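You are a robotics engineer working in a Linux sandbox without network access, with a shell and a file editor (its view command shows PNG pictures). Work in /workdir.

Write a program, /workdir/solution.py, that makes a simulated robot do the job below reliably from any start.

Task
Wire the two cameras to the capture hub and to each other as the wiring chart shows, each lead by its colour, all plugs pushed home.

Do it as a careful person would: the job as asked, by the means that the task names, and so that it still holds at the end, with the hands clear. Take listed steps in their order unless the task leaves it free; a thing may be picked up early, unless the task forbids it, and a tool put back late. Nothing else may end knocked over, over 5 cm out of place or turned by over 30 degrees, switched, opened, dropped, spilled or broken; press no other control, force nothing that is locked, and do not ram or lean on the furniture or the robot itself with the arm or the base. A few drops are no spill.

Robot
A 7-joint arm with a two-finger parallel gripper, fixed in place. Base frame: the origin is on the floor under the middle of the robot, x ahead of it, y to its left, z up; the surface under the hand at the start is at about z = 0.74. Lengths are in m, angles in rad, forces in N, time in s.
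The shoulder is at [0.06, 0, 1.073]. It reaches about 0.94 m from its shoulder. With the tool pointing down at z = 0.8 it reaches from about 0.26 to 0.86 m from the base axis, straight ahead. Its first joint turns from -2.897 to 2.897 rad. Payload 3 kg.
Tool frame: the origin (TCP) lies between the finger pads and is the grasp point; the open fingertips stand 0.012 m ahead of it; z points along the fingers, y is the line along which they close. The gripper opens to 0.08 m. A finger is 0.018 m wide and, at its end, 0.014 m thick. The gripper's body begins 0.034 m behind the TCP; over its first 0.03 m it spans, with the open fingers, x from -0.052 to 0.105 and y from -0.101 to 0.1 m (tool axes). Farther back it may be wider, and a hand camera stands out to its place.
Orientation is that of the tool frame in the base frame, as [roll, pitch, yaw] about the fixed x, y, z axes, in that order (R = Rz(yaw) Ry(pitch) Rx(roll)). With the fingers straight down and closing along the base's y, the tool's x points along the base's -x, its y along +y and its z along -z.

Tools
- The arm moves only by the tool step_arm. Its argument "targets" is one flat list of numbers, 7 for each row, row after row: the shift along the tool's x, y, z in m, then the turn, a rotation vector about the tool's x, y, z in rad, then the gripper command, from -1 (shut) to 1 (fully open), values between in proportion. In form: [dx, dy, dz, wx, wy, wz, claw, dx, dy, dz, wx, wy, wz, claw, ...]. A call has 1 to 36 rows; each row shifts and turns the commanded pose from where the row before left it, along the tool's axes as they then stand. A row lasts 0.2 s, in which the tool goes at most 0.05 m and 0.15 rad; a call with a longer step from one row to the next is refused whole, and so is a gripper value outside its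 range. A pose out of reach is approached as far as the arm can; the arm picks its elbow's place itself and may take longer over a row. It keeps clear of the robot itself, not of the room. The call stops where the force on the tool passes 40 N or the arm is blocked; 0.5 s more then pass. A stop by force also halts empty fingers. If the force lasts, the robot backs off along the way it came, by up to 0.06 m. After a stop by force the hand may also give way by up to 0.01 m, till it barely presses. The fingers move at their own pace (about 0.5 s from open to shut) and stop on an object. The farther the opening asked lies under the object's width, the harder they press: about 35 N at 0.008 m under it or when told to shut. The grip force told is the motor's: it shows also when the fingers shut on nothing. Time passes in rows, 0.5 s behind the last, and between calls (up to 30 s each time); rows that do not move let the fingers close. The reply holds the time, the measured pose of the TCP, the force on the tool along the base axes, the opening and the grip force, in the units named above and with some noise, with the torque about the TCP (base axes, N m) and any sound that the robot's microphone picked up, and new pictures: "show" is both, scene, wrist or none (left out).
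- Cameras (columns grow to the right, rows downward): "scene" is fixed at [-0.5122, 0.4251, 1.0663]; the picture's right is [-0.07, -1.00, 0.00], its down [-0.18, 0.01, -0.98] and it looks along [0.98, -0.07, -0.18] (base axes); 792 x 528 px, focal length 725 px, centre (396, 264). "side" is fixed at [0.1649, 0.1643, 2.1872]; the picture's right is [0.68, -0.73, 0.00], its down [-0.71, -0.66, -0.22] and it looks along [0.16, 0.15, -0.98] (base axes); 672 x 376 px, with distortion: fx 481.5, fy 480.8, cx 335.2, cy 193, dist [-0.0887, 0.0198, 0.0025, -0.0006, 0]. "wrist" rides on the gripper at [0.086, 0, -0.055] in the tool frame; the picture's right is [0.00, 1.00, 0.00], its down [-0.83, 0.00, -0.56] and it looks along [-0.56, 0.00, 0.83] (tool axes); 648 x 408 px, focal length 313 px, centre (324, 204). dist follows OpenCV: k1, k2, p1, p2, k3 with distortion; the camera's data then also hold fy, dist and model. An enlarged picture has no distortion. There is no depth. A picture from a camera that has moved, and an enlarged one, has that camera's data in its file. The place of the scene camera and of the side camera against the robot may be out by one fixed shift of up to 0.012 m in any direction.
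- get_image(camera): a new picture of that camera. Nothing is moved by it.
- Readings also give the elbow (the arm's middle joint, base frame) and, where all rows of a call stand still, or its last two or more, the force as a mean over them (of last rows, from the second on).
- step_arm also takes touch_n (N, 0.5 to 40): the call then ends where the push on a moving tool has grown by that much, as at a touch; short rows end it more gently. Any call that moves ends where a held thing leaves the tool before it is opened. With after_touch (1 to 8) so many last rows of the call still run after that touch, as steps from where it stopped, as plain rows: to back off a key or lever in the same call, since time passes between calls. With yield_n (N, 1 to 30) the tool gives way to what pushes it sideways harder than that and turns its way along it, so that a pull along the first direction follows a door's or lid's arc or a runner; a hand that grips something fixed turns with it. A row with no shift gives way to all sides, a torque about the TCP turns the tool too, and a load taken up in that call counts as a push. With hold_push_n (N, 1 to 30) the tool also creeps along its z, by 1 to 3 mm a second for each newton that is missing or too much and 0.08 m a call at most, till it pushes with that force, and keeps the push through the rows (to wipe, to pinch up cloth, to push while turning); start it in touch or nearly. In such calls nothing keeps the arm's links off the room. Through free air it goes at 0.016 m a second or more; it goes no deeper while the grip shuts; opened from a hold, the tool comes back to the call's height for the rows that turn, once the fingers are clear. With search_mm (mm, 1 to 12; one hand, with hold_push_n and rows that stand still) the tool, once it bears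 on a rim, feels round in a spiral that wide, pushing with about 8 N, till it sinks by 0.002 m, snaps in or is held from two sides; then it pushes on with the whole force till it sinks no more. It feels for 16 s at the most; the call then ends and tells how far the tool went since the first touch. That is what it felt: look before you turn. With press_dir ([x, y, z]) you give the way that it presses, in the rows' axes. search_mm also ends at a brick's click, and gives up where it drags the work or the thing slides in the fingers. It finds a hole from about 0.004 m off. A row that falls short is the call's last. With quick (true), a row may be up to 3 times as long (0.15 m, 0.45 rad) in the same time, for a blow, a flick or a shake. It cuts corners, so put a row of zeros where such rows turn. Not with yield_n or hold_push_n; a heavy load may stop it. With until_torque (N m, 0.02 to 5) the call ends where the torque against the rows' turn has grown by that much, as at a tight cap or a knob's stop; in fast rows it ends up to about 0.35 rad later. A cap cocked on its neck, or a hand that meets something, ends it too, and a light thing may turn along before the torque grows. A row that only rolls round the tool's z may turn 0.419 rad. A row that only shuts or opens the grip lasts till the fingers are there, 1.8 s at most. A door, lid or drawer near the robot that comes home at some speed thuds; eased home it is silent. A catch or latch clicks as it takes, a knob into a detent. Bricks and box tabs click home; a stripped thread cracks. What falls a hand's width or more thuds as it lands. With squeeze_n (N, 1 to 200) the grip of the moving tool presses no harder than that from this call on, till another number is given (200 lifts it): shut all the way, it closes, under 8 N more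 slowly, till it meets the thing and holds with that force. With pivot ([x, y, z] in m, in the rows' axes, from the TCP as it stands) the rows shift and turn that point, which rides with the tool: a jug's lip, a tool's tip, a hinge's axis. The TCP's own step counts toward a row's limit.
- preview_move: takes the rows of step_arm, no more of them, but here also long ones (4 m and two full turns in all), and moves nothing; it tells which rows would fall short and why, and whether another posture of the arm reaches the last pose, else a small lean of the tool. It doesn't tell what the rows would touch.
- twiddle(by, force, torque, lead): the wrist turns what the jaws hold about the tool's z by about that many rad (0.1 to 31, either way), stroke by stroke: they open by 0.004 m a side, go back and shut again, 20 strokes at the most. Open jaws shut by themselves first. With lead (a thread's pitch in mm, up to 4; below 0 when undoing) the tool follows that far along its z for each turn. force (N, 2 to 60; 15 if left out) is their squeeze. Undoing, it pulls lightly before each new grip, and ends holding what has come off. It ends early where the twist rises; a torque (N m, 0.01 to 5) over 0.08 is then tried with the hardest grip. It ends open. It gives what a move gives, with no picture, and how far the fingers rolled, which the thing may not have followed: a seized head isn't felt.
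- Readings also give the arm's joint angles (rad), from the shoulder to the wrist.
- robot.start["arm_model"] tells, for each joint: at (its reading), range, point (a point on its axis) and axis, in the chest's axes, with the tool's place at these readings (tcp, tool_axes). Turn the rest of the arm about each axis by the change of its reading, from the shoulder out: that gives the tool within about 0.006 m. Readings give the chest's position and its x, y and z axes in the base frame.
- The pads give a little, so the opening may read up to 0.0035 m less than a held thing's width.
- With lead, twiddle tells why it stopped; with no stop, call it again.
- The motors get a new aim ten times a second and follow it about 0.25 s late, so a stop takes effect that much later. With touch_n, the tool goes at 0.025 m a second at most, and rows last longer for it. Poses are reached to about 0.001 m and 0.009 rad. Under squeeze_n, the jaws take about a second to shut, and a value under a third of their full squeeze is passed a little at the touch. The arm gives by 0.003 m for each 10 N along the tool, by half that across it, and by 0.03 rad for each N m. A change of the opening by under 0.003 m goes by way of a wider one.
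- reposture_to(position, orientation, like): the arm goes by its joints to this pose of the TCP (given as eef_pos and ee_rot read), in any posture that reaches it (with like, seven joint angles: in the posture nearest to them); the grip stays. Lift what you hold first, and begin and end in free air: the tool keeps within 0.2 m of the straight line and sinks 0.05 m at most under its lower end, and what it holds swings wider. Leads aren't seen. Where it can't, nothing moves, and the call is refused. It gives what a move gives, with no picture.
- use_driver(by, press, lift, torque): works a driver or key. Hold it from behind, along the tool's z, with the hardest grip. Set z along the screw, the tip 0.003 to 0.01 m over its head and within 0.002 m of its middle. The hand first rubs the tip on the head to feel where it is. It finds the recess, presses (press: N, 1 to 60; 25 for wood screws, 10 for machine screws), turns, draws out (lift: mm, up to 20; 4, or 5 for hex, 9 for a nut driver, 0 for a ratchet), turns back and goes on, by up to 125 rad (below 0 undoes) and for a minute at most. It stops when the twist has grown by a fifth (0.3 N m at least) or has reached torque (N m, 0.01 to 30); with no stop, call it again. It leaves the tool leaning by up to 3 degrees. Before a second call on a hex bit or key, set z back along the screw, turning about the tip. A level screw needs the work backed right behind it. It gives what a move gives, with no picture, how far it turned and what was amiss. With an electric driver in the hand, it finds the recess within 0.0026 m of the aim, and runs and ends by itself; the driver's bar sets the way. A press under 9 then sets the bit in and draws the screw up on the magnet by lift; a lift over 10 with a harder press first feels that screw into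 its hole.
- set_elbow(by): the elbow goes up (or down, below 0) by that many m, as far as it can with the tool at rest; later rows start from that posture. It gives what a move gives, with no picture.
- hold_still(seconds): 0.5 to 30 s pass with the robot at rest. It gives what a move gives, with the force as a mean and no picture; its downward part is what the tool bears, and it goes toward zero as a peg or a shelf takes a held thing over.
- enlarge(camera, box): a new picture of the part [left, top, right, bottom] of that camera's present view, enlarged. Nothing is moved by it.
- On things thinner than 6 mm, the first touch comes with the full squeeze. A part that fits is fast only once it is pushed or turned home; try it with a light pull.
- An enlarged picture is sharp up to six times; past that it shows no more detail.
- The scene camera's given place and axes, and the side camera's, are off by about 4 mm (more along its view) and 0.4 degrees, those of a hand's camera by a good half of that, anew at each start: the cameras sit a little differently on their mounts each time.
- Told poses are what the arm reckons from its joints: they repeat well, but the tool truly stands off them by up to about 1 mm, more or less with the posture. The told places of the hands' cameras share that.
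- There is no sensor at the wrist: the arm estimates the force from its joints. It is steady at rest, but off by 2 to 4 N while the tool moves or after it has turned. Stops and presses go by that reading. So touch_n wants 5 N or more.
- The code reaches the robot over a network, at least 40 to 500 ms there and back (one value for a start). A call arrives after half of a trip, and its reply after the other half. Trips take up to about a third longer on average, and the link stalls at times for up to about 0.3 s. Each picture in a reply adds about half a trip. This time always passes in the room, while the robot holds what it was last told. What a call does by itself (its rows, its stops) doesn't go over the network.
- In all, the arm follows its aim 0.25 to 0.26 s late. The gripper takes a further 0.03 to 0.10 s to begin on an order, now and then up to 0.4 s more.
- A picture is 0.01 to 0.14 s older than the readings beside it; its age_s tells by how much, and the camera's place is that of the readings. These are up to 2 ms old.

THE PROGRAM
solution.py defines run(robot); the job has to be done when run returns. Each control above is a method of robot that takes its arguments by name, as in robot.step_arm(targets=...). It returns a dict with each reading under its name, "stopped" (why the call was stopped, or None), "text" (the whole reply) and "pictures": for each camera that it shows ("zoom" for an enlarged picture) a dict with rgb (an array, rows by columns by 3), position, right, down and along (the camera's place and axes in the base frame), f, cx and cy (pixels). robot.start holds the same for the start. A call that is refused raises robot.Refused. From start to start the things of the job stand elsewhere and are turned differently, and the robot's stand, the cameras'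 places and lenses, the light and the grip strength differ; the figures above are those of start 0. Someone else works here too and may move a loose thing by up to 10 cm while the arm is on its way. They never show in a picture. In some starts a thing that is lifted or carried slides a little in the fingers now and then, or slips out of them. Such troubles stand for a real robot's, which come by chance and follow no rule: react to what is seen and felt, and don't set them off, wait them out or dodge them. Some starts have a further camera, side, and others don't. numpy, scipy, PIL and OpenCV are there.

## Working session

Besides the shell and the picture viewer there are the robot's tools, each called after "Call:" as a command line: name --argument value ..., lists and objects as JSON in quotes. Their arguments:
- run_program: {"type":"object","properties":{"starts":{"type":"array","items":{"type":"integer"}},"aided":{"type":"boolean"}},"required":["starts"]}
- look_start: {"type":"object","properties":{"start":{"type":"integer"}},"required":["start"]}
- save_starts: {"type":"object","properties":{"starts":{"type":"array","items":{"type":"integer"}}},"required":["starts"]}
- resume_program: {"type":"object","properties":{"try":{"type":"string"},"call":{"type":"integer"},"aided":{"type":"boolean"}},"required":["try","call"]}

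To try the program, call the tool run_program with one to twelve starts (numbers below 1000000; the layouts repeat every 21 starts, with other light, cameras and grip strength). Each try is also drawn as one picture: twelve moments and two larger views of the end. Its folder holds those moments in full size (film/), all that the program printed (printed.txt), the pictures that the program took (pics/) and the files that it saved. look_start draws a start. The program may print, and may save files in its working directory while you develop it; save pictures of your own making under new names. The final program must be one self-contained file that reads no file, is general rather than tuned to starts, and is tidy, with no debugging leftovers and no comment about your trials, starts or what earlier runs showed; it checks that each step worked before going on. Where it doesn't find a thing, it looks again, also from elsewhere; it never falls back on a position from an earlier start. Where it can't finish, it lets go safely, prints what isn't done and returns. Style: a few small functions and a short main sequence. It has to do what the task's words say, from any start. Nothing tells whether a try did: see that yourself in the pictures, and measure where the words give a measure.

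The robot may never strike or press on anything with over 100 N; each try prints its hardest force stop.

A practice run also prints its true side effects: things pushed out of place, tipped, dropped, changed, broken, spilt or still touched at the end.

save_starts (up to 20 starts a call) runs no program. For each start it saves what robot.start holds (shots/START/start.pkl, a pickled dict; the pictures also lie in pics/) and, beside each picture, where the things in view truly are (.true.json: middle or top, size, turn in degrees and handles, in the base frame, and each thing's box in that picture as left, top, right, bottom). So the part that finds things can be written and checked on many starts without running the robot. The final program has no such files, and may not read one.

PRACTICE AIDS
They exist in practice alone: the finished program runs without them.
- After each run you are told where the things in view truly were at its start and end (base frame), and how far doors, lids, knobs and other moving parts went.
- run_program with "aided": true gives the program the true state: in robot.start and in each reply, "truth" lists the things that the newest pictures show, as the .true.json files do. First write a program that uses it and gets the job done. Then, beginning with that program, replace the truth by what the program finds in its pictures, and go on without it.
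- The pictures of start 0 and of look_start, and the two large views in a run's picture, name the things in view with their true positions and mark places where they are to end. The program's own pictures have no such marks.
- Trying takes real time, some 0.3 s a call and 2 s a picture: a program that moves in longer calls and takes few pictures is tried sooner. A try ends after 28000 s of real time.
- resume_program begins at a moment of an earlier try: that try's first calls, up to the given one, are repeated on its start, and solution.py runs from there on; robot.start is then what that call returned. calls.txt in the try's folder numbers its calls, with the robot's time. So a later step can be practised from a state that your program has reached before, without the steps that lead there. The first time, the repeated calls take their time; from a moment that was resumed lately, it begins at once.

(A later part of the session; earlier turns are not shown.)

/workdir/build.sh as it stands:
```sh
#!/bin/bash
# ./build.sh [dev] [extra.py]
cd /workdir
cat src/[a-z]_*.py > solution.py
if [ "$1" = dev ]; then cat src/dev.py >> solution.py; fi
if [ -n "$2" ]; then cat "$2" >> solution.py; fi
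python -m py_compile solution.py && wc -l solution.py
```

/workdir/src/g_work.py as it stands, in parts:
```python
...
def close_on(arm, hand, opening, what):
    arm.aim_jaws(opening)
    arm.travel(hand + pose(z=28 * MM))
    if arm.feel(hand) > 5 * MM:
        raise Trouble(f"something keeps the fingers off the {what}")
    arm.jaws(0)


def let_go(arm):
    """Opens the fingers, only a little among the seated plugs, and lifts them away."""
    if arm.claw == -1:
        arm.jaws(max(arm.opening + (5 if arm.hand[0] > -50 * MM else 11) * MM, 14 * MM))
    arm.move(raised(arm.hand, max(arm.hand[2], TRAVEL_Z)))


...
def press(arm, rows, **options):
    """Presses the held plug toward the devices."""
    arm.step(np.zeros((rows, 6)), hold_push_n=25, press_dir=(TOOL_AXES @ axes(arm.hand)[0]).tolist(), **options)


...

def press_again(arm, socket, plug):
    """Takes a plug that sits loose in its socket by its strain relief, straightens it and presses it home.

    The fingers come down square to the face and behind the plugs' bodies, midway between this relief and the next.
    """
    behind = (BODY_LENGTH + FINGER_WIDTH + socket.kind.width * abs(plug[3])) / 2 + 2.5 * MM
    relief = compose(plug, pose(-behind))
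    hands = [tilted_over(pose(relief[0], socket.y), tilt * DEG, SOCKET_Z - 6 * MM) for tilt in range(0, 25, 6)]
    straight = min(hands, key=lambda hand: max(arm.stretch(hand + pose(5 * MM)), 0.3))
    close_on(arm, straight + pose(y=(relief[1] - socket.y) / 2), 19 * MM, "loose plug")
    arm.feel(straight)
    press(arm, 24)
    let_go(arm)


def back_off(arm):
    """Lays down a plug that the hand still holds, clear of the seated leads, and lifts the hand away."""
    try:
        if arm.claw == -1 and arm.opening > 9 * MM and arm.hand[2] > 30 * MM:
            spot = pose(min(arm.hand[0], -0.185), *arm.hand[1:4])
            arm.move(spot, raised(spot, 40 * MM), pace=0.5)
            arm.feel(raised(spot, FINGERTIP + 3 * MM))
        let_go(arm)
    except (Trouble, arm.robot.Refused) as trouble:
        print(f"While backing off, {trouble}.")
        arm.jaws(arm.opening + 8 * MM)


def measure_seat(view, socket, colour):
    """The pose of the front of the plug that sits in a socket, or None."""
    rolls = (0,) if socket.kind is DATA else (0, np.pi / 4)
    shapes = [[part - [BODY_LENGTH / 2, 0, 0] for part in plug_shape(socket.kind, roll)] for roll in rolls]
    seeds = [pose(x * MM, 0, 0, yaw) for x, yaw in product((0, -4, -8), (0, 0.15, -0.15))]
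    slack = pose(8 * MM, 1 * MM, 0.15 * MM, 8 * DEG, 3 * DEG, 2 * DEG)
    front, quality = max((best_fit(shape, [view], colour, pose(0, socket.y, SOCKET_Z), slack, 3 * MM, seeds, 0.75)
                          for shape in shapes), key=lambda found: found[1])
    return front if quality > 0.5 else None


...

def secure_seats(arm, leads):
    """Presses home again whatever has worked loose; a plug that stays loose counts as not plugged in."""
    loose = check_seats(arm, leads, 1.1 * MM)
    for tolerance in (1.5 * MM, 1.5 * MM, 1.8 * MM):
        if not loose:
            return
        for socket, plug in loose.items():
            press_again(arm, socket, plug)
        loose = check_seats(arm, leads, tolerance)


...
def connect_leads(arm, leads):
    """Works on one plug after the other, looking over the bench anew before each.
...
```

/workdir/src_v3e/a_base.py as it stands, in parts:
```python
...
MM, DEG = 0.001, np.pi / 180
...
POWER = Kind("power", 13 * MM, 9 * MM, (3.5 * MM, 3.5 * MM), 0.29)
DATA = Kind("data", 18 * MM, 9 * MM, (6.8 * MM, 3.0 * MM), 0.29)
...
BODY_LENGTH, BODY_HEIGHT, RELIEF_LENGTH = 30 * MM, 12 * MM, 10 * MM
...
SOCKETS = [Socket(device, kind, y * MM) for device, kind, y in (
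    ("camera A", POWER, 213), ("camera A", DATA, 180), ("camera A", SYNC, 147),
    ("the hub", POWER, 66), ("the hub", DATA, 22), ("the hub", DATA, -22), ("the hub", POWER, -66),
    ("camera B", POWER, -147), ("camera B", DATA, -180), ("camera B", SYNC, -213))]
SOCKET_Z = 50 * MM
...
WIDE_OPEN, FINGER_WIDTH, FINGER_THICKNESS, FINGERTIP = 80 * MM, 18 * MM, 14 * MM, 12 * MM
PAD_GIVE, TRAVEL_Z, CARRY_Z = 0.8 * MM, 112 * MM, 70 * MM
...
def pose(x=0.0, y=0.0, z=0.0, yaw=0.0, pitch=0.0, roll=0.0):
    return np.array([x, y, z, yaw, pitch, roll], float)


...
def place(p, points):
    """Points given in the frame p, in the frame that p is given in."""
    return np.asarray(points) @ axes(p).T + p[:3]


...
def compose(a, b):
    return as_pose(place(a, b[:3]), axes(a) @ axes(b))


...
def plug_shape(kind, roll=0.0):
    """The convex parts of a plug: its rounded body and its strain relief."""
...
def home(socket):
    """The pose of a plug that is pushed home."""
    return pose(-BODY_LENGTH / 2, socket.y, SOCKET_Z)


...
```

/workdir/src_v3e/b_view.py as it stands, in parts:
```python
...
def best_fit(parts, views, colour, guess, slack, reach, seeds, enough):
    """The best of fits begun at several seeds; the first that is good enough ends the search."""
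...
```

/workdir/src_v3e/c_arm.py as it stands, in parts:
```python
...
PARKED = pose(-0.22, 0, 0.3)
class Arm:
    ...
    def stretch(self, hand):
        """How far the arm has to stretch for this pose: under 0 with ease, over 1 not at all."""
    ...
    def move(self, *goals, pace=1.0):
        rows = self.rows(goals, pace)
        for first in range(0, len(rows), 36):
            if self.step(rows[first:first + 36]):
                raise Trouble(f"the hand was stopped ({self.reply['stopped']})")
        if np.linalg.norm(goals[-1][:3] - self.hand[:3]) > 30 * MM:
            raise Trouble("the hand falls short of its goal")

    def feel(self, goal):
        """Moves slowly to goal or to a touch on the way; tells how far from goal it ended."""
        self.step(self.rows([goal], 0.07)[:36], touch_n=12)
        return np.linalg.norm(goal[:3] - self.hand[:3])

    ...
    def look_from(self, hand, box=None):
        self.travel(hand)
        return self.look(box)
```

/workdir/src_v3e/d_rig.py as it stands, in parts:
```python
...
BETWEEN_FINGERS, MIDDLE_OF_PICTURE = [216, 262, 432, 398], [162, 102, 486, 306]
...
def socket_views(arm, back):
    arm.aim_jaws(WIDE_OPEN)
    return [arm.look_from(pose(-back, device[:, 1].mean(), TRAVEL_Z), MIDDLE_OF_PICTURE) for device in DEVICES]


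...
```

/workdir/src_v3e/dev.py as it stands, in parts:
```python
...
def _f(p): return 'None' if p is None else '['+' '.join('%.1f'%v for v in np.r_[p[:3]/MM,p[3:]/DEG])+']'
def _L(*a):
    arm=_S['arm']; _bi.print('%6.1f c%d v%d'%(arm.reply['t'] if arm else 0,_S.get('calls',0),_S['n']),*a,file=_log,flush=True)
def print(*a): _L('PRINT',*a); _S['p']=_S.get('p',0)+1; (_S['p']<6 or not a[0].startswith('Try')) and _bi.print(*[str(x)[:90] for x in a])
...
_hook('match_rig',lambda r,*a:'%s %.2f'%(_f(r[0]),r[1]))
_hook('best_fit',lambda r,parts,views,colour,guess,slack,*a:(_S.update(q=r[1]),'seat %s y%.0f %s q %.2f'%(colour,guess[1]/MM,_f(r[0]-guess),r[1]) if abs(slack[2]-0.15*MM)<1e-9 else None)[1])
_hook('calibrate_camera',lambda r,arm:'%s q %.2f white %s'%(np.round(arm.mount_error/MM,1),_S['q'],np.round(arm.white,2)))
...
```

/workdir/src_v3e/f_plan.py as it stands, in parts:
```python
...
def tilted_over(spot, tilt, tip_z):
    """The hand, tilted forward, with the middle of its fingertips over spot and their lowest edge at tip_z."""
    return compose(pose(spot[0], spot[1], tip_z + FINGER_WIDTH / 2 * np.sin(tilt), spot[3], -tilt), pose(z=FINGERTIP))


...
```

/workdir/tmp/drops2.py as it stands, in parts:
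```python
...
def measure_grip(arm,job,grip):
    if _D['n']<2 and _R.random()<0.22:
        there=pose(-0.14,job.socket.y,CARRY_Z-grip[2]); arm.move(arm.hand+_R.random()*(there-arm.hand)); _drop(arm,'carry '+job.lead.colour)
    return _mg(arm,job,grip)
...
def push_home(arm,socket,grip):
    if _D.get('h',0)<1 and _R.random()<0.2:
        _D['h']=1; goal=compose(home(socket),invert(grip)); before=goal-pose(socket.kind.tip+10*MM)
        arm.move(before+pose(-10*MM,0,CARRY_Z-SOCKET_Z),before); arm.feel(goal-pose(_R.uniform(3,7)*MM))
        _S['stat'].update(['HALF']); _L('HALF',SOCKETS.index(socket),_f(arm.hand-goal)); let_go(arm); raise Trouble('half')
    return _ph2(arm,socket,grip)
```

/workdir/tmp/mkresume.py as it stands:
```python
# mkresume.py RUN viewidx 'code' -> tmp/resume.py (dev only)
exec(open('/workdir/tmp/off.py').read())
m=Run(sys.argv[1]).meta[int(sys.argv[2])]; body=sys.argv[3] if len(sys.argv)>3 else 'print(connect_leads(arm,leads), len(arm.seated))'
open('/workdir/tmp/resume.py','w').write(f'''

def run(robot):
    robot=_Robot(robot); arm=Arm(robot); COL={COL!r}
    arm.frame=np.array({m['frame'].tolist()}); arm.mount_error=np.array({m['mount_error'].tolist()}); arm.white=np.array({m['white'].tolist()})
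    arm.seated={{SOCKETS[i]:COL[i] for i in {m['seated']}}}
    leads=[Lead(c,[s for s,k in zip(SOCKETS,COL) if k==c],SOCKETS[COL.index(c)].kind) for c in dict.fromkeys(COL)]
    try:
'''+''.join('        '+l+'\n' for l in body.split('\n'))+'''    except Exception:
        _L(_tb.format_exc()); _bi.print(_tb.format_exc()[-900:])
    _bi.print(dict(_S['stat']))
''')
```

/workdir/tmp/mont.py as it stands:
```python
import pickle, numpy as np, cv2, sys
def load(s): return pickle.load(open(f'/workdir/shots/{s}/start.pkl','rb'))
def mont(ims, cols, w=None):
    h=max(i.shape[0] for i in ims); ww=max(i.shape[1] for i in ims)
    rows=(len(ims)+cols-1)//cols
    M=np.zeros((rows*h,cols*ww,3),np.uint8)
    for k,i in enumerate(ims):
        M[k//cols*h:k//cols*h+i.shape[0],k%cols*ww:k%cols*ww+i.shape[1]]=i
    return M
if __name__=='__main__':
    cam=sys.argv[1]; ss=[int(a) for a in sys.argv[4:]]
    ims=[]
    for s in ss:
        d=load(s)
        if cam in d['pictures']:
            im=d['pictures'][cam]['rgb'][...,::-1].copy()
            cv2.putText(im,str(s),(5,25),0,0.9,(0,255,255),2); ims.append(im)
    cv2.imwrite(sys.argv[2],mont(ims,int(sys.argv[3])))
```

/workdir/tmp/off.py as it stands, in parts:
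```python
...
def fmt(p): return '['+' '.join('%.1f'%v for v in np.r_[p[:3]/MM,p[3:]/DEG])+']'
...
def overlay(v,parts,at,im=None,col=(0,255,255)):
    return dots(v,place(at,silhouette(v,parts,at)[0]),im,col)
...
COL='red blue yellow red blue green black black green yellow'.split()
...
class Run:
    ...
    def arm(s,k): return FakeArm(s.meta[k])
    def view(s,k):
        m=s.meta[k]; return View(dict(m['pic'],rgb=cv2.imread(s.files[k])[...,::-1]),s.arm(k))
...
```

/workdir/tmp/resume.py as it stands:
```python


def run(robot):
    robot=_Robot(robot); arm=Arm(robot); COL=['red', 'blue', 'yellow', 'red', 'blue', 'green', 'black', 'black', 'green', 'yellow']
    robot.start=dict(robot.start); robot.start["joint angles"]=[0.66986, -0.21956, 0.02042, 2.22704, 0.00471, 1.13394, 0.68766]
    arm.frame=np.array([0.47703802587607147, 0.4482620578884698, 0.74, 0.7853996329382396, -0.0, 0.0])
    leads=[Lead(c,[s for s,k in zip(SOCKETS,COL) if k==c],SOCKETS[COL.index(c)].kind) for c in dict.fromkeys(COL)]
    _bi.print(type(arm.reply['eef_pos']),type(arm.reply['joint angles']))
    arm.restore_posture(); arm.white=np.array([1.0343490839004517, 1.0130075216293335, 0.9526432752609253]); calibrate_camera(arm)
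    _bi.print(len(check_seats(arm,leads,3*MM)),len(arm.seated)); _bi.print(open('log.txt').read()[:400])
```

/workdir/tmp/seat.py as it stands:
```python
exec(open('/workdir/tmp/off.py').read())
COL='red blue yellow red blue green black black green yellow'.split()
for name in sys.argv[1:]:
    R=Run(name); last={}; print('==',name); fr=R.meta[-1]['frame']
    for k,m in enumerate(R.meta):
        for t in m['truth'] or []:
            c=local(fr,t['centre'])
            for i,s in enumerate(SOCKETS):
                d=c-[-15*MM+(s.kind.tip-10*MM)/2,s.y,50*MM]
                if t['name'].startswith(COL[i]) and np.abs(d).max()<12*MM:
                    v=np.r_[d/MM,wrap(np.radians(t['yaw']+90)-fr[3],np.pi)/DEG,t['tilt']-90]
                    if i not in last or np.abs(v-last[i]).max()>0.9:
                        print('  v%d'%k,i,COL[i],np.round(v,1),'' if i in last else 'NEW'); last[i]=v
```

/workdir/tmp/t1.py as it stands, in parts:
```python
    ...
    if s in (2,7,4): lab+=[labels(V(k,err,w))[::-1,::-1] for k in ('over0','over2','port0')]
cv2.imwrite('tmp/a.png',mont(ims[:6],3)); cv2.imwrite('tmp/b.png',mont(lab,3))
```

```bash
cd /workdir; awk '$1>=486 && $1<=495' runs/035_start314/calls.txt | tr '\n' ';'; cat > tmp/cock.txt <<'E'
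arm.seated={s:c for s,c in zip(SOCKETS,COL)}
secure_seats(arm,leads); _L('== natural', len(arm.seated))
for i,dy,dx in ((1,9,-1),(1,-9,-2),(8,9,-2),(8,-9,-1),(2,8,-2),(0,-8,-2),(7,-8,-3),(4,10,-2),(5,-10,-3),(9,8,-5)):
    s=SOCKETS[i]; h=tilted_over(pose(-41.5*MM,s.y),0,SOCKET_Z-6*MM)
    try:
        close_on(arm,h,19*MM,'test'); arm.feel(h+pose(dx*MM,dy*MM,0,-dy/41.5)); let_go(arm); _L('== COCK',i,dy,dx)
        secure_seats(arm,leads)
    except Trouble as e:
        print('Trying '+str(e)); back_off(arm)
    _L('== seated',len(arm.seated))
    if len(arm.seated)<10: connect_leads(arm,leads)
arm.look_from(PARKED)
E
python tmp/mkresume.py 036_start314 -1 "$(cat tmp/cock.txt)"; ./build.sh dev tmp/resume.py
```

```text
486 804.8 s enlarge;487 806.9 s step_arm;488 808.4 s step_arm;489 812.4 s step_arm;490 814.1 s step_arm;491 815.4 s step_arm;492 817.9 s step_arm;493 818.1 s enlarge;494 820.1 s step_arm;495 820.3 s enlarge;1196 solution.py
```

Call:
resume_program --try "035_start314" --call 491 --aided true

```text
start 314: the program ran to its end; ended at 1431 s after 312 calls; force stops 0; side effects: none; picture: runs/037_start314/film.png
truly, at the start (base frame, m): red lead middle [0.076, 0.522, 0.743]; red plug middle [0.103, 0.622, 0.746], turned -41.0 degrees; red plug middle [0.172, 0.561, 0.746], turned -41.0 degrees; blue lead middle [0.221, 0.413, 0.745]; blue plug middle [0.252, 0.518, 0.746], turned -47.0 degrees; blue plug middle [0.329, 0.438, 0.746], turned -47.0 degrees; yellow lead middle [0.242, 0.475, 0.743]; yellow plug middle [0.251, 0.654, 0.746], turned -53.0 degrees; yellow plug middle [0.416, 0.434, 0.746], turned -53.0 degrees; green lead middle [0.502, 0.256, 0.743]; green plug middle [0.549, 0.355, 0.746], turned -56.0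 degrees; green plug middle [0.611, 0.264, 0.746], turned -56.0 degrees; black lead middle [0.646, 0.083, 0.743]; black plug middle [0.68, 0.18, 0.746], turned -46.0 degrees; black plug middle [0.744, 0.114, 0.746], turned -46.0 degrees
truly, at the end (base frame, m): red lead middle [0.272, 0.509, 0.779]; red plug middle [0.281, 0.623, 0.791], turned -43.0 degrees; red plug middle [0.384, 0.52, 0.79], turned -45.0 degrees; blue lead middle [0.295, 0.482, 0.775]; blue plug middle [0.303, 0.6, 0.791], turned -44.0 degrees; blue plug middle [0.415, 0.489, 0.791], turned -45.0 degrees; yellow lead middle [0.393, 0.39, 0.758]; yellow plug middle [0.328, 0.579, 0.79], turned -45.0 degrees; yellow plug middle [0.582, 0.324, 0.79], turned -47.0 degrees; green lead middle [0.439, 0.34, 0.775]; green plug middle [0.446, 0.458, 0.791], turned -45.0 degrees; green plug middle [0.558, 0.346, 0.79], turned -45.0 degrees; black lead middle [0.443, 0.332, 0.776]; black plug middle [0.478, 0.427, 0.79], turned -45.0 degrees; black plug middle [0.535, 0.368, 0.79], turned -41.0 degrees
{'again': 16}
```

```bash
cd /workdir; python - <<'E'
import re
L=open('runs/037_start314/log.txt').read().splitlines()
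ys={213:0,180:1,147:2,66:3,22:4,-22:5,-66:6,-147:7,-180:8,-213:9}; cur=1; best={}
for l in L:
    m=re.search(r'seat (\w+) y(-?\d+) \[(.*?)\] q ([\d.]+)',l)
    if m:
        i=ys[int(m[2])]; q=float(m[4])
        if i not in best or q>best[i][0]: best[i]=(q,m[3].split())
        continue
    m=re.search(r'COCK (\d)',l)
    if m: cur=int(m[1])
    t=re.sub(r' \([\d.]+s\)$','',l.split(None,3)[3])
    if 'check_seats' in l:
        loose=eval(t.split('loose')[1]); print('   check',l.split()[2],'loose',loose,{i:(best[i][1][0],best[i][1][3],best[i][0]) for i in {cur,*loose}}); best={}
    elif 'SHORT' in l or 'press_again' in l: pass
    else: print(t[:110])
E
```

```text
   check v3 loose [1, 4] {1: ('-2.8', '13.0', 0.95), 4: ('-1.8', '-11.0', 0.95)}
close_on off [0.6 0.2 0.4] w 5.7
close_on off [-0.3 -0.2 0.2] w 5.7
   check v6 loose [] {1: ('0.6', '-0.0', 0.94)}
== natural 10
close_on off [-0.4 -0.5 -0.1] w 5.7
== COCK 1 9 -1
   check v9 loose [1] {1: ('-0.6', '-6.4', 0.95)}
close_on off [0.0 -0.5 -0.7] w 6.0
   check v12 loose [] {1: ('0.5', '-0.2', 0.94)}
== seated 10
close_on off [0.7 -0.7 -0.5] w 6.0
== COCK 1 -9 -2
   check v15 loose [1] {1: ('-0.9', '9.8', 0.94)}
close_on off [-0.1 0.6 0.2] w 6.0
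   check v18 loose [] {1: ('0.5', '-0.2', 0.94)}
== seated 10
close_on off [-0.0 -0.3 0.2] w 6.2
== COCK 8 9 -2
   check v21 loose [8] {8: ('-1.2', '-8.8', 0.95)}
close_on off [0.4 -0.7 0.1] w 6.0
   check v24 loose [] {8: ('0.4', '-0.2', 0.94)}
== seated 10
close_on off [0.3 -0.3 0.4] w 6.0
== COCK 8 -9 -1
   check v27 loose [8] {8: ('-1.4', '7.6', 0.93)}
close_on off [0.8 0.3 0.1] w 6.2
   check v30 loose [] {8: ('1.0', '-0.8', 0.94)}
== seated 10
close_on off [-0.1 0.4 0.0] w 6.2
== COCK 2 8 -2
   check v33 loose [] {2: ('-0.1', '-0.4', 0.95)}
== seated 10
close_on off [-0.5 0.2 0.2] w 6.0
== COCK 0 -8 -2
   check v36 loose [0] {0: ('-0.6', '3.8', 0.95)}
close_on off [0.5 0.3 0.7] w 6.2
   check v39 loose [] {0: ('-1.4', '-0.3', 0.95)}
== seated 10
close_on off [-0.2 -0.5 0.0] w 6.2
== COCK 7 -8 -3
   check v42 loose [0, 8] {0: ('-1.2', '-0.3', 0.95), 8: ('-0.4', '5.0', 0.94), 7: ('-0.3', '3.6', 0.75)}
close_on off [-0.5 -0.0 1.0] w 4.9
close_on off [-0.0 0.6 0.0] w 6.0
   check v45 loose [0] {0: ('-2.1', '1.0', 0.94), 7: ('-0.5', '3.6', 0.79)}
close_on off [0.7 -0.1 0.5] w 5.2
   check v48 loose [0] {0: ('-2.4', '0.2', 0.95), 7: ('-0.2', '3.4', 0.75)}
close_on off [-0.5 -0.8 0.3] w 4.9
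   check v51 loose [] {7: ('-0.0', '3.4', 0.73)}
== seated 10
close_on off [0.4 -0.9 0.5] w 6.2
== COCK 4 10 -2
   check v54 loose [0, 1, 4] {0: ('-2.0', '-0.1', 0.95), 1: ('-0.4', '4.9', 0.95), 4: ('-0.6', '-11.0', 0.95)}
close_on off [0.7 -0.5 0.8] w 5.5
close_on off [0.2 0.2 -0.1] w 6.0
close_on off [0.1 -0.3 0.6] w 6.2
   check v57 loose [0] {0: ('-2.0', '0.1', 0.95), 4: ('0.9', '-0.6', 0.95)}
close_on off [0.2 -0.3 0.4] w 5.2
   check v60 loose [] {4: ('0.6', '-0.7', 0.96)}
== seated 10
close_on off [0.2 -0.2 0.0] w 6.2
== COCK 5 -10 -3
   check v63 loose [5] {5: ('-1.4', '10.5', 0.94)}
close_on off [-0.7 -0.2 0.6] w 6.0
   check v66 loose [] {5: ('0.5', '0.0', 0.94)}
== seated 10
close_on off [-0.1 -1.1 0.2] w 6.5
step [-42.0 -210.0 56.6 -6.1 -0.3 0.1] w 6.5 F [ 5.3 -0.2 -0.5] ['stopped in row 13: the force on the tool cha
== COCK 9 8 -5
   check v69 loose [] {9: ('-0.3', '-1.8', 0.94)}
== seated 10
```

```bash
cd /workdir; python tmp/seat.py 037_start314 | grep -E ' (0 red|7 black|9 yellow)'; python - <<'E'
exec(open('/workdir/tmp/off.py').read())
R=Run('037_start314'); ims=[]
for k in (30,33,36,42,45,48,54,66):
    v=R.view(k); s=SOCKETS[0]; f=measure_seat(v,s,'red'); print(k,fmt(f-pose(0,s.y,SOCKET_Z)))
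    im=overlay(v,plug_shape(POWER),home(s),None,(0,255,255))[::-1,::-1][10:210,130:280]
    im=cv2.resize(im,None,fx=2,fy=2,interpolation=cv2.INTER_CUBIC); cv2.putText(im,str(k),(5,390),0,0.7,(255,255,0),2); ims.append(im)
cv2.imwrite('tmp/a.png',np.vstack([np.hstack(ims[:4]),np.hstack(ims[4:])]))
E
```

```text
  v0 0 red [-0.4  0.5  0.   0.   0. ] NEW
  v0 9 yellow [-0.7  0.1  0.   1.   1. ] NEW
  v0 7 black [-0.4 -0.1  0.   0.  -1. ] NEW
  v6 0 red [-0.4  1.9  0.  -3.   0. ] 
  v18 7 black [-0.4  1.3  0.  -4.   0. ] 
  v24 9 yellow [-0.7  0.1  0.   0.  -1. ] 
  v24 7 black [-0.4  1.3  0.  -3.   0. ] 
  v30 9 yellow [-0.7  0.1  0.   0.   0. ] 
  v33 0 red [-1.1 -1.6  0.   4.  -1. ] 
  v36 0 red [-0.4  0.5 -1.  -1.   4. ] 
  v39 7 black [-1.1 -0.8  0.   4.   0. ] 
  v42 0 red [-1.1 -0.2 -2.   0.   5. ] 
  v48 0 red [-0.4  0.5 -2.  -1.   5. ] 
  v54 0 red [-1.1 -0.2 -2.   0.   4. ] 
  v57 0 red [-0.4 -0.9  1.   2.  -3. ] 
  v66 9 yellow [-1.4  0.8  0.  -2.   0. ] 
30 [-0.2 0.4 0.0 -3.6 0.2 0.0]
33 [-0.6 -0.3 -0.0 3.8 0.0 -0.2]
36 [-1.4 -0.1 0.0 -0.3 -1.0 -0.0]
42 [-2.1 -0.1 0.0 1.0 -1.2 0.1]
45 [-2.4 -0.2 -0.0 0.2 -1.0 0.1]
48 [-1.8 0.0 -0.0 -0.1 -1.1 0.2]
54 [-2.0 0.1 -0.0 0.1 -1.1 0.3]
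66 [0.4 -0.1 -0.0 1.1 0.8 0.1]
```

View /workdir/tmp/a.png

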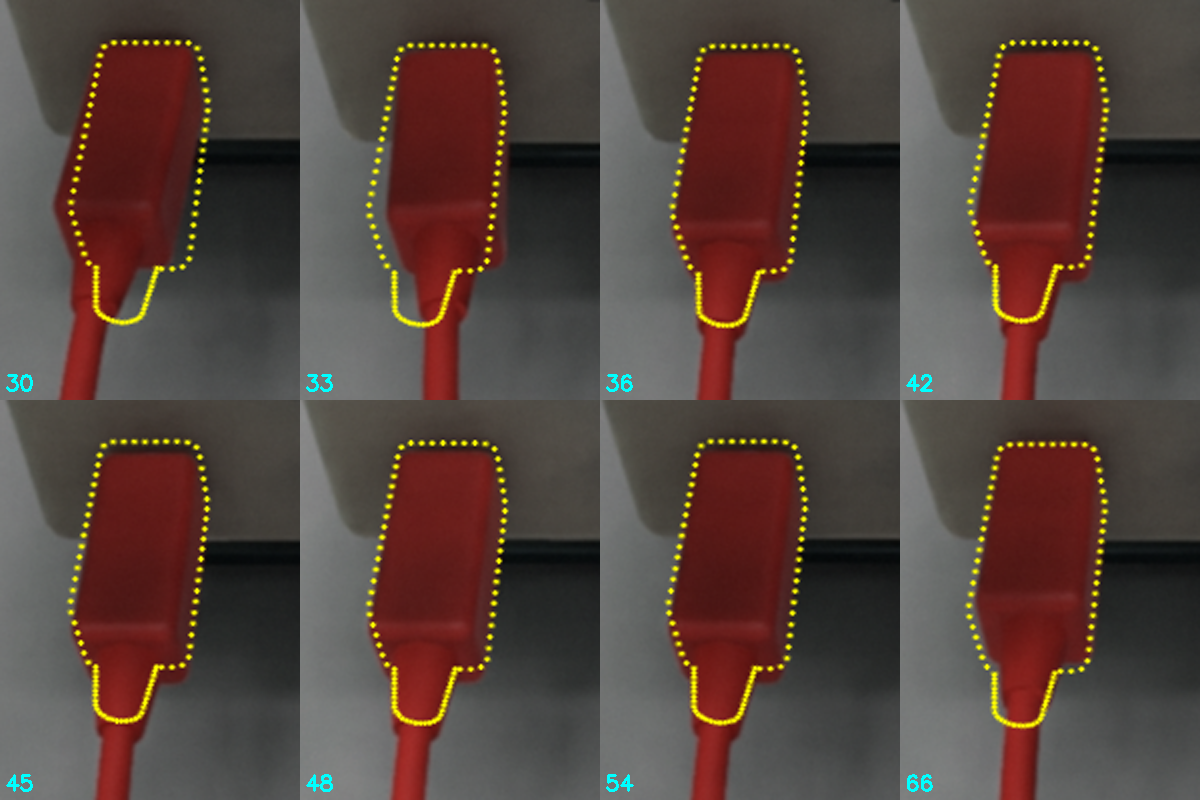

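```bash
cd /workdir
python - <<'E'
p='src/g_work.py'; s=open(p).read()
old=s[s.index('def press_again'):s.index('def back_off')]
new='''def press_again(arm, socket, plug):
    """Takes a plug that sits loose in its socket by its strain relief, straightens it and presses it home.

    The fingers come down square to the face and behind the plugs' bodies, midway between this relief and the next.
    """
    relief = place(plug, [-(BODY_LENGTH + FINGER_WIDTH + socket.kind.width * abs(plug[3])) / 2 - 2.5 * MM, 0, 0])
    hands = [tilted_over(pose(relief[0], socket.y), tilt * DEG, SOCKET_Z - 9 * MM) for tilt in range(0, 25, 6)]
    straight = min(hands, key=lambda hand: max(arm.stretch(hand + pose(5 * MM)), 0.3))
    askew = pose(0, (relief[1] - socket.y) / 2, max(relief[2] - SOCKET_Z, -10 * MM))
    close_on(arm, straight + askew, 19 * MM, "loose plug")
    arm.feel(straight)
    press(arm, 24)
    let_go(arm)


'''
s=s.replace(old,new)
old=s[s.index('def measure_seat'):s.index('def secure_seats')]
new='''def measure_seat(views, socket, colour):
    """The pose of the front of the plug that sits in a socket, or None; it takes two views to tell a droop."""
    rolls = (0,) if socket.kind is DATA else (0, np.pi / 4)
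    shapes = [[part - [BODY_LENGTH / 2, 0, 0] for part in plug_shape(socket.kind, roll)] for roll in rolls]
    seeds = [pose(x * MM, 0, 0, yaw) for x, yaw in product((0, -4, -8), (0, 0.15, -0.15))]
    sag, pitch, roll = (0.15 * MM, 3 * DEG, 2 * DEG) if len(views) == 1 else (2 * MM, 20 * DEG, 15 * DEG)
    slack = pose(8 * MM, 1 * MM, sag, 8 * DEG, pitch, roll)
    front, quality = max((best_fit(shape, views, colour, pose(0, socket.y, SOCKET_Z), slack, 3 * MM, seeds, 0.75)
                          for shape in shapes), key=lambda found: found[1])
    return front if quality > 0.5 else None


def gap(front):
    """How far a plug stands off the face at its worst side."""
    return 9 * MM * abs(front[3]) - front[0]


def inspect_seat(arm, view, socket, colour, tolerance):
    """As measure_seat; where the plug seems loose or has gone, it looks again from the other side."""
    front = measure_seat([view], socket, colour)
    if socket in arm.seated if front is None else gap(front) > tolerance:
        side = np.sign(socket.y - view.eye[1] - 5 * MM * np.sign(socket.y))
        second = arm.look_from(pose(-40 * MM, socket.y + 45 * MM * side, TRAVEL_Z), MIDDLE_OF_PICTURE)
        fronts = (measure_seat(views, socket, colour) for views in ([view, second], [second]))
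        front = next((found for found in fronts if found is not None), front)
    return front


def check_seats(arm, leads, tolerance):
    """Looks at the sockets and notes anew whose plugs are home; tells the poses of the plugs that sit loose."""
    views, seated, loose = socket_views(arm, 45 * MM), {}, {}
    for socket, colour in ((socket, lead.colour) for lead in leads for socket in lead.sockets):
        front = inspect_seat(arm, min(views, key=lambda view: abs(view.eye[1] - socket.y)), socket, colour, tolerance)
        if front is not None and gap(front) <= tolerance:
            seated[socket] = colour
        elif front is not None:
            loose[socket] = compose(front, pose(-BODY_LENGTH / 2))
    arm.seated, arm.heard = seated, ""
    return loose


'''
s=s.replace(old,new); open(p,'w').write(s)
p='src/dev.py'; s=open(p).read()
s=s.replace("'seat %s y%.0f %s q %.2f'%(colour,guess[1]/MM,_f(r[0]-guess),r[1]) if abs(slack[2]-0.15*MM)<1e-9 else None","'seat %s y%.0f %s q %.2f n%d'%(colour,guess[1]/MM,_f(r[0]-guess),r[1],len(views)) if abs(slack[3]-8*DEG)<1e-9 else None")
open(p,'w').write(s)
E
cat > tmp/cock.txt <<'E'
arm.seated={s:c for s,c in zip(SOCKETS,COL)}
secure_seats(arm,leads); _L('== natural', len(arm.seated))
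for i,dy,dx,dz in ((0,-8,-2,-4),(7,-8,-3,-4),(3,0,-1,-5),(6,6,-2,-5),(2,8,-2,-4),(0,0,-7,0),(7,0,-6,0),(9,0,-8,0),(6,3,-5,0),(1,-6,-6,0),(8,0,-5,-3),(3,-3,-6,0)):
    s=SOCKETS[i]; h=tilted_over(pose(-(41.5 if dx>-4 else 22)*MM,s.y),0,SOCKET_Z-(9 if dx>-4 else 3)*MM)
    try:
        close_on(arm,h,19*MM if dx>-4 else s.kind.width+6*MM,'test'); arm.move(h+pose(dx*MM*(1 if dx>-4 else 1.3),dy*MM*(1 if dx>-4 else .5),dz*MM*(1 if dx>-4 else .5),-dy/41.5,dz/41.5),pace=0.1); let_go(arm); _L('== COCK',i,dy,dx,dz)
        secure_seats(arm,leads)
    except Trouble as e:
        print('Trying '+str(e)); back_off(arm)
    _L('== seated',len(arm.seated))
    if len(arm.seated)<10: connect_leads(arm,leads)
arm.look_from(PARKED)
E
cat > tmp/ck.py <<'E'
import re,sys,glob
L=open(sorted(glob.glob('/workdir/runs/*'+sys.argv[1]))[-1]+'/log.txt').read().splitlines()
ys={213:0,180:1,147:2,66:3,22:4,-22:5,-66:6,-147:7,-180:8,-213:9}; cur=1; best={}
for l in L:
    m=re.search(r'seat (\w+) y(-?\d+) \[(.*?)\] q ([\d.]+) n(\d)',l)
    if m:
        i=ys[int(m[2])],int(m[5]); q=float(m[4])
        if i not in best or q>best[i][0]: best[i]=(q,m[3].split())
        continue
    m=re.search(r'COCK (\d)',l)
    if m: cur=int(m[1])
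    t=re.sub(r' \([\d.]+s\)$','',(l.split(None,3)+['']*3)[3])
    if 'check_seats' in l:
        loose=eval(t.split('loose')[1]); print('  ',l.split()[2],'loose',loose,'; '.join('%d/%d x%s z%s y%s p%s q%.2f'%(*k,b[0],b[2],b[3],b[4],q) for k,(q,b) in sorted(best.items()) if k[0]==cur and k[1]==1 or k[1]==2)); best={}
    elif re.search('SHORT|press_again|close_on off|seated 10',l): pass
    elif 'heard' in l: print('   ',re.search("heard[^']*",l)[0])
    else: print(t[:100])
E
python tmp/mkresume.py 036_start314 -1 "$(cat tmp/cock.txt)"; ./build.sh dev tmp/resume.py
```

```text
1208 solution.py
```

Call:
resume_program --try "035_start314" --call 491 --aided true

```text
start 314: the program ran to its end; ended at 1609 s after 455 calls; force stops 0; side effects: none; picture: runs/038_start314/film.png
truly, at the start (base frame, m): red lead middle [0.076, 0.522, 0.743]; red plug middle [0.103, 0.622, 0.746], turned -41.0 degrees; red plug middle [0.172, 0.561, 0.746], turned -41.0 degrees; blue lead middle [0.221, 0.413, 0.745]; blue plug middle [0.252, 0.518, 0.746], turned -47.0 degrees; blue plug middle [0.329, 0.438, 0.746], turned -47.0 degrees; yellow lead middle [0.242, 0.475, 0.743]; yellow plug middle [0.251, 0.654, 0.746], turned -53.0 degrees; yellow plug middle [0.416, 0.434, 0.746], turned -53.0 degrees; green lead middle [0.502, 0.256, 0.743]; green plug middle [0.549, 0.355, 0.746], turned -56.0 degrees; green plug middle [0.611, 0.264, 0.746], turned -56.0 degrees; black lead middle [0.646, 0.083, 0.743]; black plug middle [0.68, 0.18, 0.746], turned -46.0 degrees; black plug middle [0.744, 0.114, 0.746], turned -46.0 degrees
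truly, at the end (base frame, m): red lead middle [0.27, 0.512, 0.791]; red plug middle [0.28, 0.624, 0.789], turned -46.0 degrees; red plug middle [0.384, 0.52, 0.79], turned -45.0 degrees; blue lead middle [0.296, 0.482, 0.775]; blue plug middle [0.304, 0.601, 0.79], turned -44.0 degrees; blue plug middle [0.415, 0.489, 0.791], turned -45.0 degrees; yellow lead middle [0.397, 0.386, 0.758]; yellow plug middle [0.328, 0.578, 0.79], turned -44.0 degrees; yellow plug middle [0.583, 0.324, 0.79], turned -45.0 degrees; green lead middle [0.44, 0.34, 0.773]; green plug middle [0.447, 0.458, 0.79], turned -45.0 degrees; green plug middle [0.558, 0.346, 0.791], turned -45.0 degrees; black lead middle [0.442, 0.334, 0.772]; black plug middle [0.478, 0.427, 0.789], turned -45.0 degrees; black plug middle [0.535, 0.369, 0.79], turned -45.0 degrees
Trying something keeps the fingers off the test
Trying something keeps the fingers off the test
{'again': 14, 'shift': 2, 'push_True': 1}
```

```bash
cd /workdir; python tmp/ck.py start314 | head -90
```

```text
   v5 loose [1, 4] 1/1 x-2.8 z0.0 y13.0 p-0.6 q0.95; 1/2 x-2.4 z-0.0 y13.2 p-1.8 q0.95; 4/2 x-1.8 z0.3 y-11.0 p-1.7 q0.95
   v8 loose [] 1/1 x0.8 z0.0 y0.0 p0.1 q0.94
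== natural 10
== COCK 0 -8 -2 -4
   v12 loose [0] 0/1 x-0.9 z-0.0 y3.8 p-0.1 q0.95; 0/2 x-1.2 z0.1 y3.9 p-0.1 q0.95
   v15 loose [] 0/1 x0.2 z-0.0 y-1.0 p0.4 q0.96
== COCK 7 -8 -3 -4
   v18 loose [] 7/1 x-0.2 z-0.0 y4.1 p-0.5 q0.75
== COCK 3 0 -1 -5
   v23 loose [7] 3/1 x-1.4 z0.0 y1.3 p-1.7 q0.99; 3/2 x-0.6 z-0.2 y-0.2 p-5.1 q0.97; 7/2 x-1.2 z0.1 y4.1 p-1.0 q0.76
   v27 loose [] 3/1 x-1.5 z-0.0 y1.5 p-1.7 q0.97; 3/2 x-0.7 z-0.1 y-0.2 p-5.0 q0.96
== COCK 6 6 -2 -5
   v32 loose [6] 3/2 x-0.8 z-0.2 y-0.3 p-5.1 q0.96; 6/1 x-1.9 z0.0 y-5.0 p-0.6 q0.68; 6/2 x-1.0 z0.8 y-3.8 p-3.7 q0.70
   v36 loose [] 3/2 x-0.9 z-0.1 y-0.2 p-5.1 q0.96; 6/1 x0.5 z0.0 y0.7 p-0.5 q0.72
== COCK 2 8 -2 -4
   v40 loose [] 2/1 x-0.2 z-0.0 y-0.4 p0.2 q0.96; 3/2 x-0.8 z-0.2 y-0.3 p-5.0 q0.94
step [-22.9 213.5 66.0 -0.1 0.1 -0.5] w 19.0 F [-0.2  1.5 -0.1] ['stopped in row 11: the force on th
close_on TROUBLE something keeps the fingers off the test
PRINT Trying something keeps the fingers off the test
== COCK 7 0 -6 0
   v46 loose [7] 1/2 x-0.9 z-0.0 y-0.3 p-4.8 q0.94; 3/2 x-0.7 z-0.1 y-0.3 p-5.0 q0.95; 7/1 x-6.9 z-0.0 y-0.2 p-0.6 q0.92; 7/2 x-6.3 z-0.4 y-0.5 p-1.9 q0.87
   v51 loose [] 1/2 x-0.8 z-0.3 y-0.3 p-5.1 q0.94; 3/2 x-0.6 z-0.1 y-0.3 p-5.0 q0.97; 7/1 x-0.7 z-0.0 y0.3 p-0.7 q0.87
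step [-22.4 -213.6 66.0 0.4 -0.1 0.5] w 19.0 F [-1.1 -0.5  2.1] ['stopped in row 10: the force on th
close_on TROUBLE something keeps the fingers off the test
PRINT Trying something keeps the fingers off the test
== COCK 6 3 -5 0
   v58 loose [6, 8] 1/2 x-0.7 z-0.2 y-0.3 p-5.0 q0.94; 3/2 x-0.9 z-0.1 y-0.2 p-5.0 q0.96; 6/1 x-2.9 z-0.0 y-4.3 p-1.0 q0.77; 6/2 x-2.9 z0.1 y-4.4 p-0.7 q0.75; 8/2 x-1.8 z0.2 y2.2 p-3.4 q0.95
   v62 loose [] 1/2 x-0.5 z-0.3 y-0.4 p-5.3 q0.95; 6/1 x-0.9 z-0.0 y-1.4 p-0.7 q0.74
== COCK 1 -6 -6 0
   v68 loose [1] 1/1 x-6.9 z-0.0 y6.6 p-1.6 q0.95; 1/2 x-5.6 z-0.5 y7.1 p-6.0 q0.95; 3/2 x-0.7 z-0.1 y-0.3 p-4.9 q0.95; 6/2 x0.0 z0.4 y-0.3 p-4.3 q0.70
   v73 loose [] 1/1 x0.5 z0.0 y-0.3 p0.2 q0.94; 3/2 x-0.8 z-0.2 y-0.3 p-4.8 q0.95; 6/2 x1.1 z0.2 y-0.6 p-3.4 q0.73
== COCK 8 0 -5 -3
   v81 loose [0, 7, 8] 0/2 x-0.7 z-0.1 y-3.5 p-0.6 q0.96; 3/2 x-0.6 z-0.2 y-0.4 p-5.0 q0.95; 6/2 x-0.2 z0.7 y-0.3 p-4.2 q0.70; 7/2 x-0.8 z-0.2 y-3.8 p-0.4 q0.81; 8/1 x-2.6 z-0.0 y-0.6 p-0.5 q0.94; 8/2 x-2.6 z0.1 y-0.7 p-1.0 q0.94
   v85 loose [] 0/2 x-0.7 z-0.0 y-2.4 p-2.5 q0.95; 8/1 x0.7 z-0.0 y-0.3 p1.4 q0.94
    heard: pop
== COCK 3 -3 -6 0
   v91 loose [3] 0/2 x-0.6 z-0.0 y-2.2 p-2.3 q0.95; 3/1 x-3.7 z0.0 y2.9 p-0.7 q0.52; 3/2 x-9.7 z-1.3 y-1.6 p-8.1 q0.42; 6/2 x-0.5 z0.4 y-0.3 p-3.9 q0.69
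   v94 loose [] 3/1 x-2.7 z-0.0 y7.4 p-0.4 q0.11
== seated 9
survey J [0.72 0.03 0.82 2.2  0.02 0.96 0.74] elbow z 1.39
find_plugs red 1: [-18.0 70.0 6.0 -36.0]
next_job >>> red [-18.0 70.0 6.0 -36.0] -> 3 
measure_plug [-18.2 70.1 14.7 -38.5 -24.2 -42.6] q 0.98 ERR [0.1 -0.4 0.7 -18.5] tilt 114
freest none
trace_cable 24 [-140.7 125.1 12.0 -57.9]
trace_cable 40 [-128.6 195.5 31.5 -152.4]
lying_on []
plan_shift [-54.1 91.4 16.1 0.0 -24.0] open 23 behind 40 cost 2.5 crowd 0.0 n4 z32 -> [-102.2 55.9 1
survey J [-0.16 -0.18  0.35  2.43  0.04  0.93 -0.63] elbow z 1.40
find_plugs red 1: [-66.0 40.0 6.0 -24.0]
next_job >>> red [-66.0 40.0 6.0 -24.0] -> 3 
measure_plug [-67.0 39.9 10.3 -28.1 -17.7 -6.9] q 0.79 ERR [0.1 -0.1 0.3 -0.1] tilt 107
freest none
trace_cable 23 [-159.7 131.9 2.0 -71.8]
trace_cable 40 [-128.5 201.5 22.7 -162.1]
lying_on []
plan_shift [-100.9 58.8 13.5 -15.0 -0.0] open 23 behind 40 cost 3.6 crowd 1.0 n4 z30 -> [-98.8 80.6 
survey J [-0.18 -0.18  0.37  2.42  0.04  0.94 -0.62] elbow z 1.40
find_plugs red 1: [-60.0 76.0 6.0 -12.0]
next_job >>> red [-60.0 76.0 6.0 -12.0] -> 3 
measure_plug [-60.3 76.3 9.5 -10.8 -11.1 1.2] q 0.90 ERR [0.4 0.0 0.5 0.2] tilt 103
freest [-66.8 77.5 20.3 -10.8 -24.0] cost 1.2 crowd 0.0
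measure_grip [1.5 0.1 -12.3 -0.1 12.9] was [1.3 -0.0 -12.4 -0.0 12.9] q 0.90/0.00 w 12.0 ERR [0.1 -0
    heard: snap
push_home True off [0.4 0.4 0.8 0.3 1.7]
   v130 loose [4] 3/1 x0.7 z0.0 y-0.9 p0.4 q0.99; 4/2 x-1.3 z0.3 y-1.3 p-5.4 q0.95; 6/2 x1.2 z0.4 y-0.6 p-3.2 q0.72
   v133 loose [] 3/1 x0.7 z0.0 y-0.8 p0.5 q0.99
```

```bash
cd /workdir; sed -i 's/    return 9 \* MM \* abs(front\[3\]) - front\[0\]/    return (DATA.width * abs(front[3]) + BODY_HEIGHT * abs(front[4])) \/ 2 - front[0]/' src/g_work.py; grep -n -A2 'def gap' src/g_work.py
for r in 292 313; do ls runs/035_start$r/pics | grep png | tr '\n' ' ' | sed 's/\.png//g; s/_wrist/w/g; s/_zoom/z/g' | grep -oE '([0-9]+w ){4}([0-9]+z ){3}([0-9]+w ){2}'; done
```

```text
136:def gap(front):
137-    """How far a plug stands off the face at its worst side."""
138-    return (DATA.width * abs(front[3]) + BODY_HEIGHT * abs(front[4])) / 2 - front[0]
166w 168w 170w 173w 182z 184z 186z 188w 191w 
160w 163w 165w 167w 177z 179z 181z 184w 186w 
```

```bash
cd /workdir; python - <<'E'
import cv2,numpy as np
rows=[]
for r,ns in ((292,('168_wrist','173_wrist','182_zoom','191_wrist')),(313,('163_wrist','167_wrist','177_zoom','186_wrist'))):
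    ims=[]
    for n in ns:
        im=cv2.imread(f'runs/035_start{r}/pics/{n}.png')[::-1,::-1].copy(); im=cv2.resize(im,None,fx=.62,fy=.62,interpolation=cv2.INTER_AREA)
        cv2.putText(im,f'{r} {n}',(5,245),0,0.5,(255,255,0),1); ims.append(im)
    rows.append(np.hstack(ims))
cv2.imwrite('tmp/a.png',np.vstack(rows))
E
for r in 292 313; do python - <<E
L=[l.split() for l in open('/workdir/runs/035_start$r/calls.txt') if l[0].isdigit()]
k=[i for i,l in enumerate(L) if l[3]=='enlarge'][4]
print(' '.join(f"{l[0]}:{l[1]}{l[3][0]}" for l in L[k-22:k+2]))
E
done
```

```text
70:99.9s 71:101.8s 72:102.0g 73:103.8s 74:104.0g 75:106.0s 76:106.2g 77:108.3s 78:108.4g 79:110.3s 80:110.4g 81:115.9s 82:116.0g 83:117.5s 84:117.6g 85:119.1s 86:119.2g 87:121.8s 88:124.6s 89:126.6s 90:128.4s 91:130.1s 92:130.2e 93:132.0s
70:103.4s 71:105.3s 72:105.5g 73:107.7s 74:107.9g 75:110.1s 76:110.3g 77:112.5s 78:112.7g 79:114.8s 80:114.9g 81:122.3s 82:122.5g 83:124.1s 84:124.3g 85:125.9s 86:126.1g 87:129.0s 88:131.7s 89:133.4s 90:135.3s 91:137.1s 92:137.2e 93:139.1s
```

View /workdir/tmp/a.png

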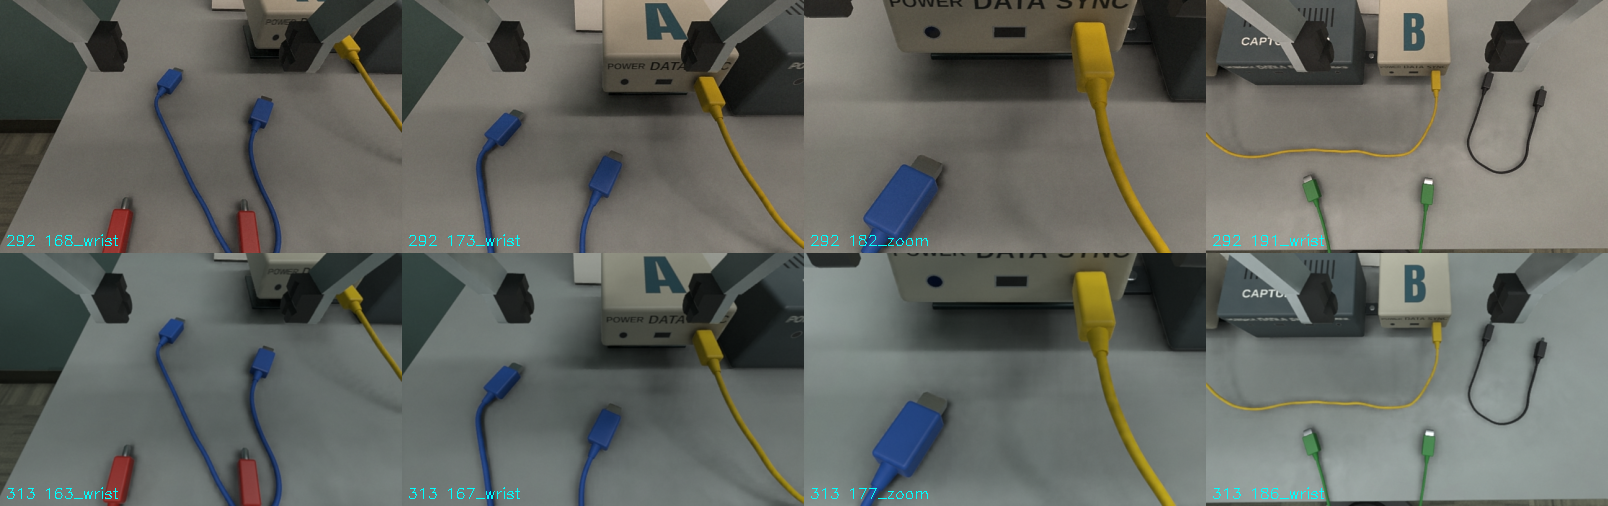

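```bash
cd /workdir; sed -i "s/if _D.get('h',0)<1 and _R.random()<0.2:/if _D.get('h',0)<3 and _R.random()<0.3:/; s/_D\['h'\]=1;/_D['h']=_D.get('h',0)+1;/; s/_D\['n'\]<2/_D['n']<1/" tmp/drops2.py; ./build.sh dev tmp/drops2.py
```

```text
1207 solution.py
```

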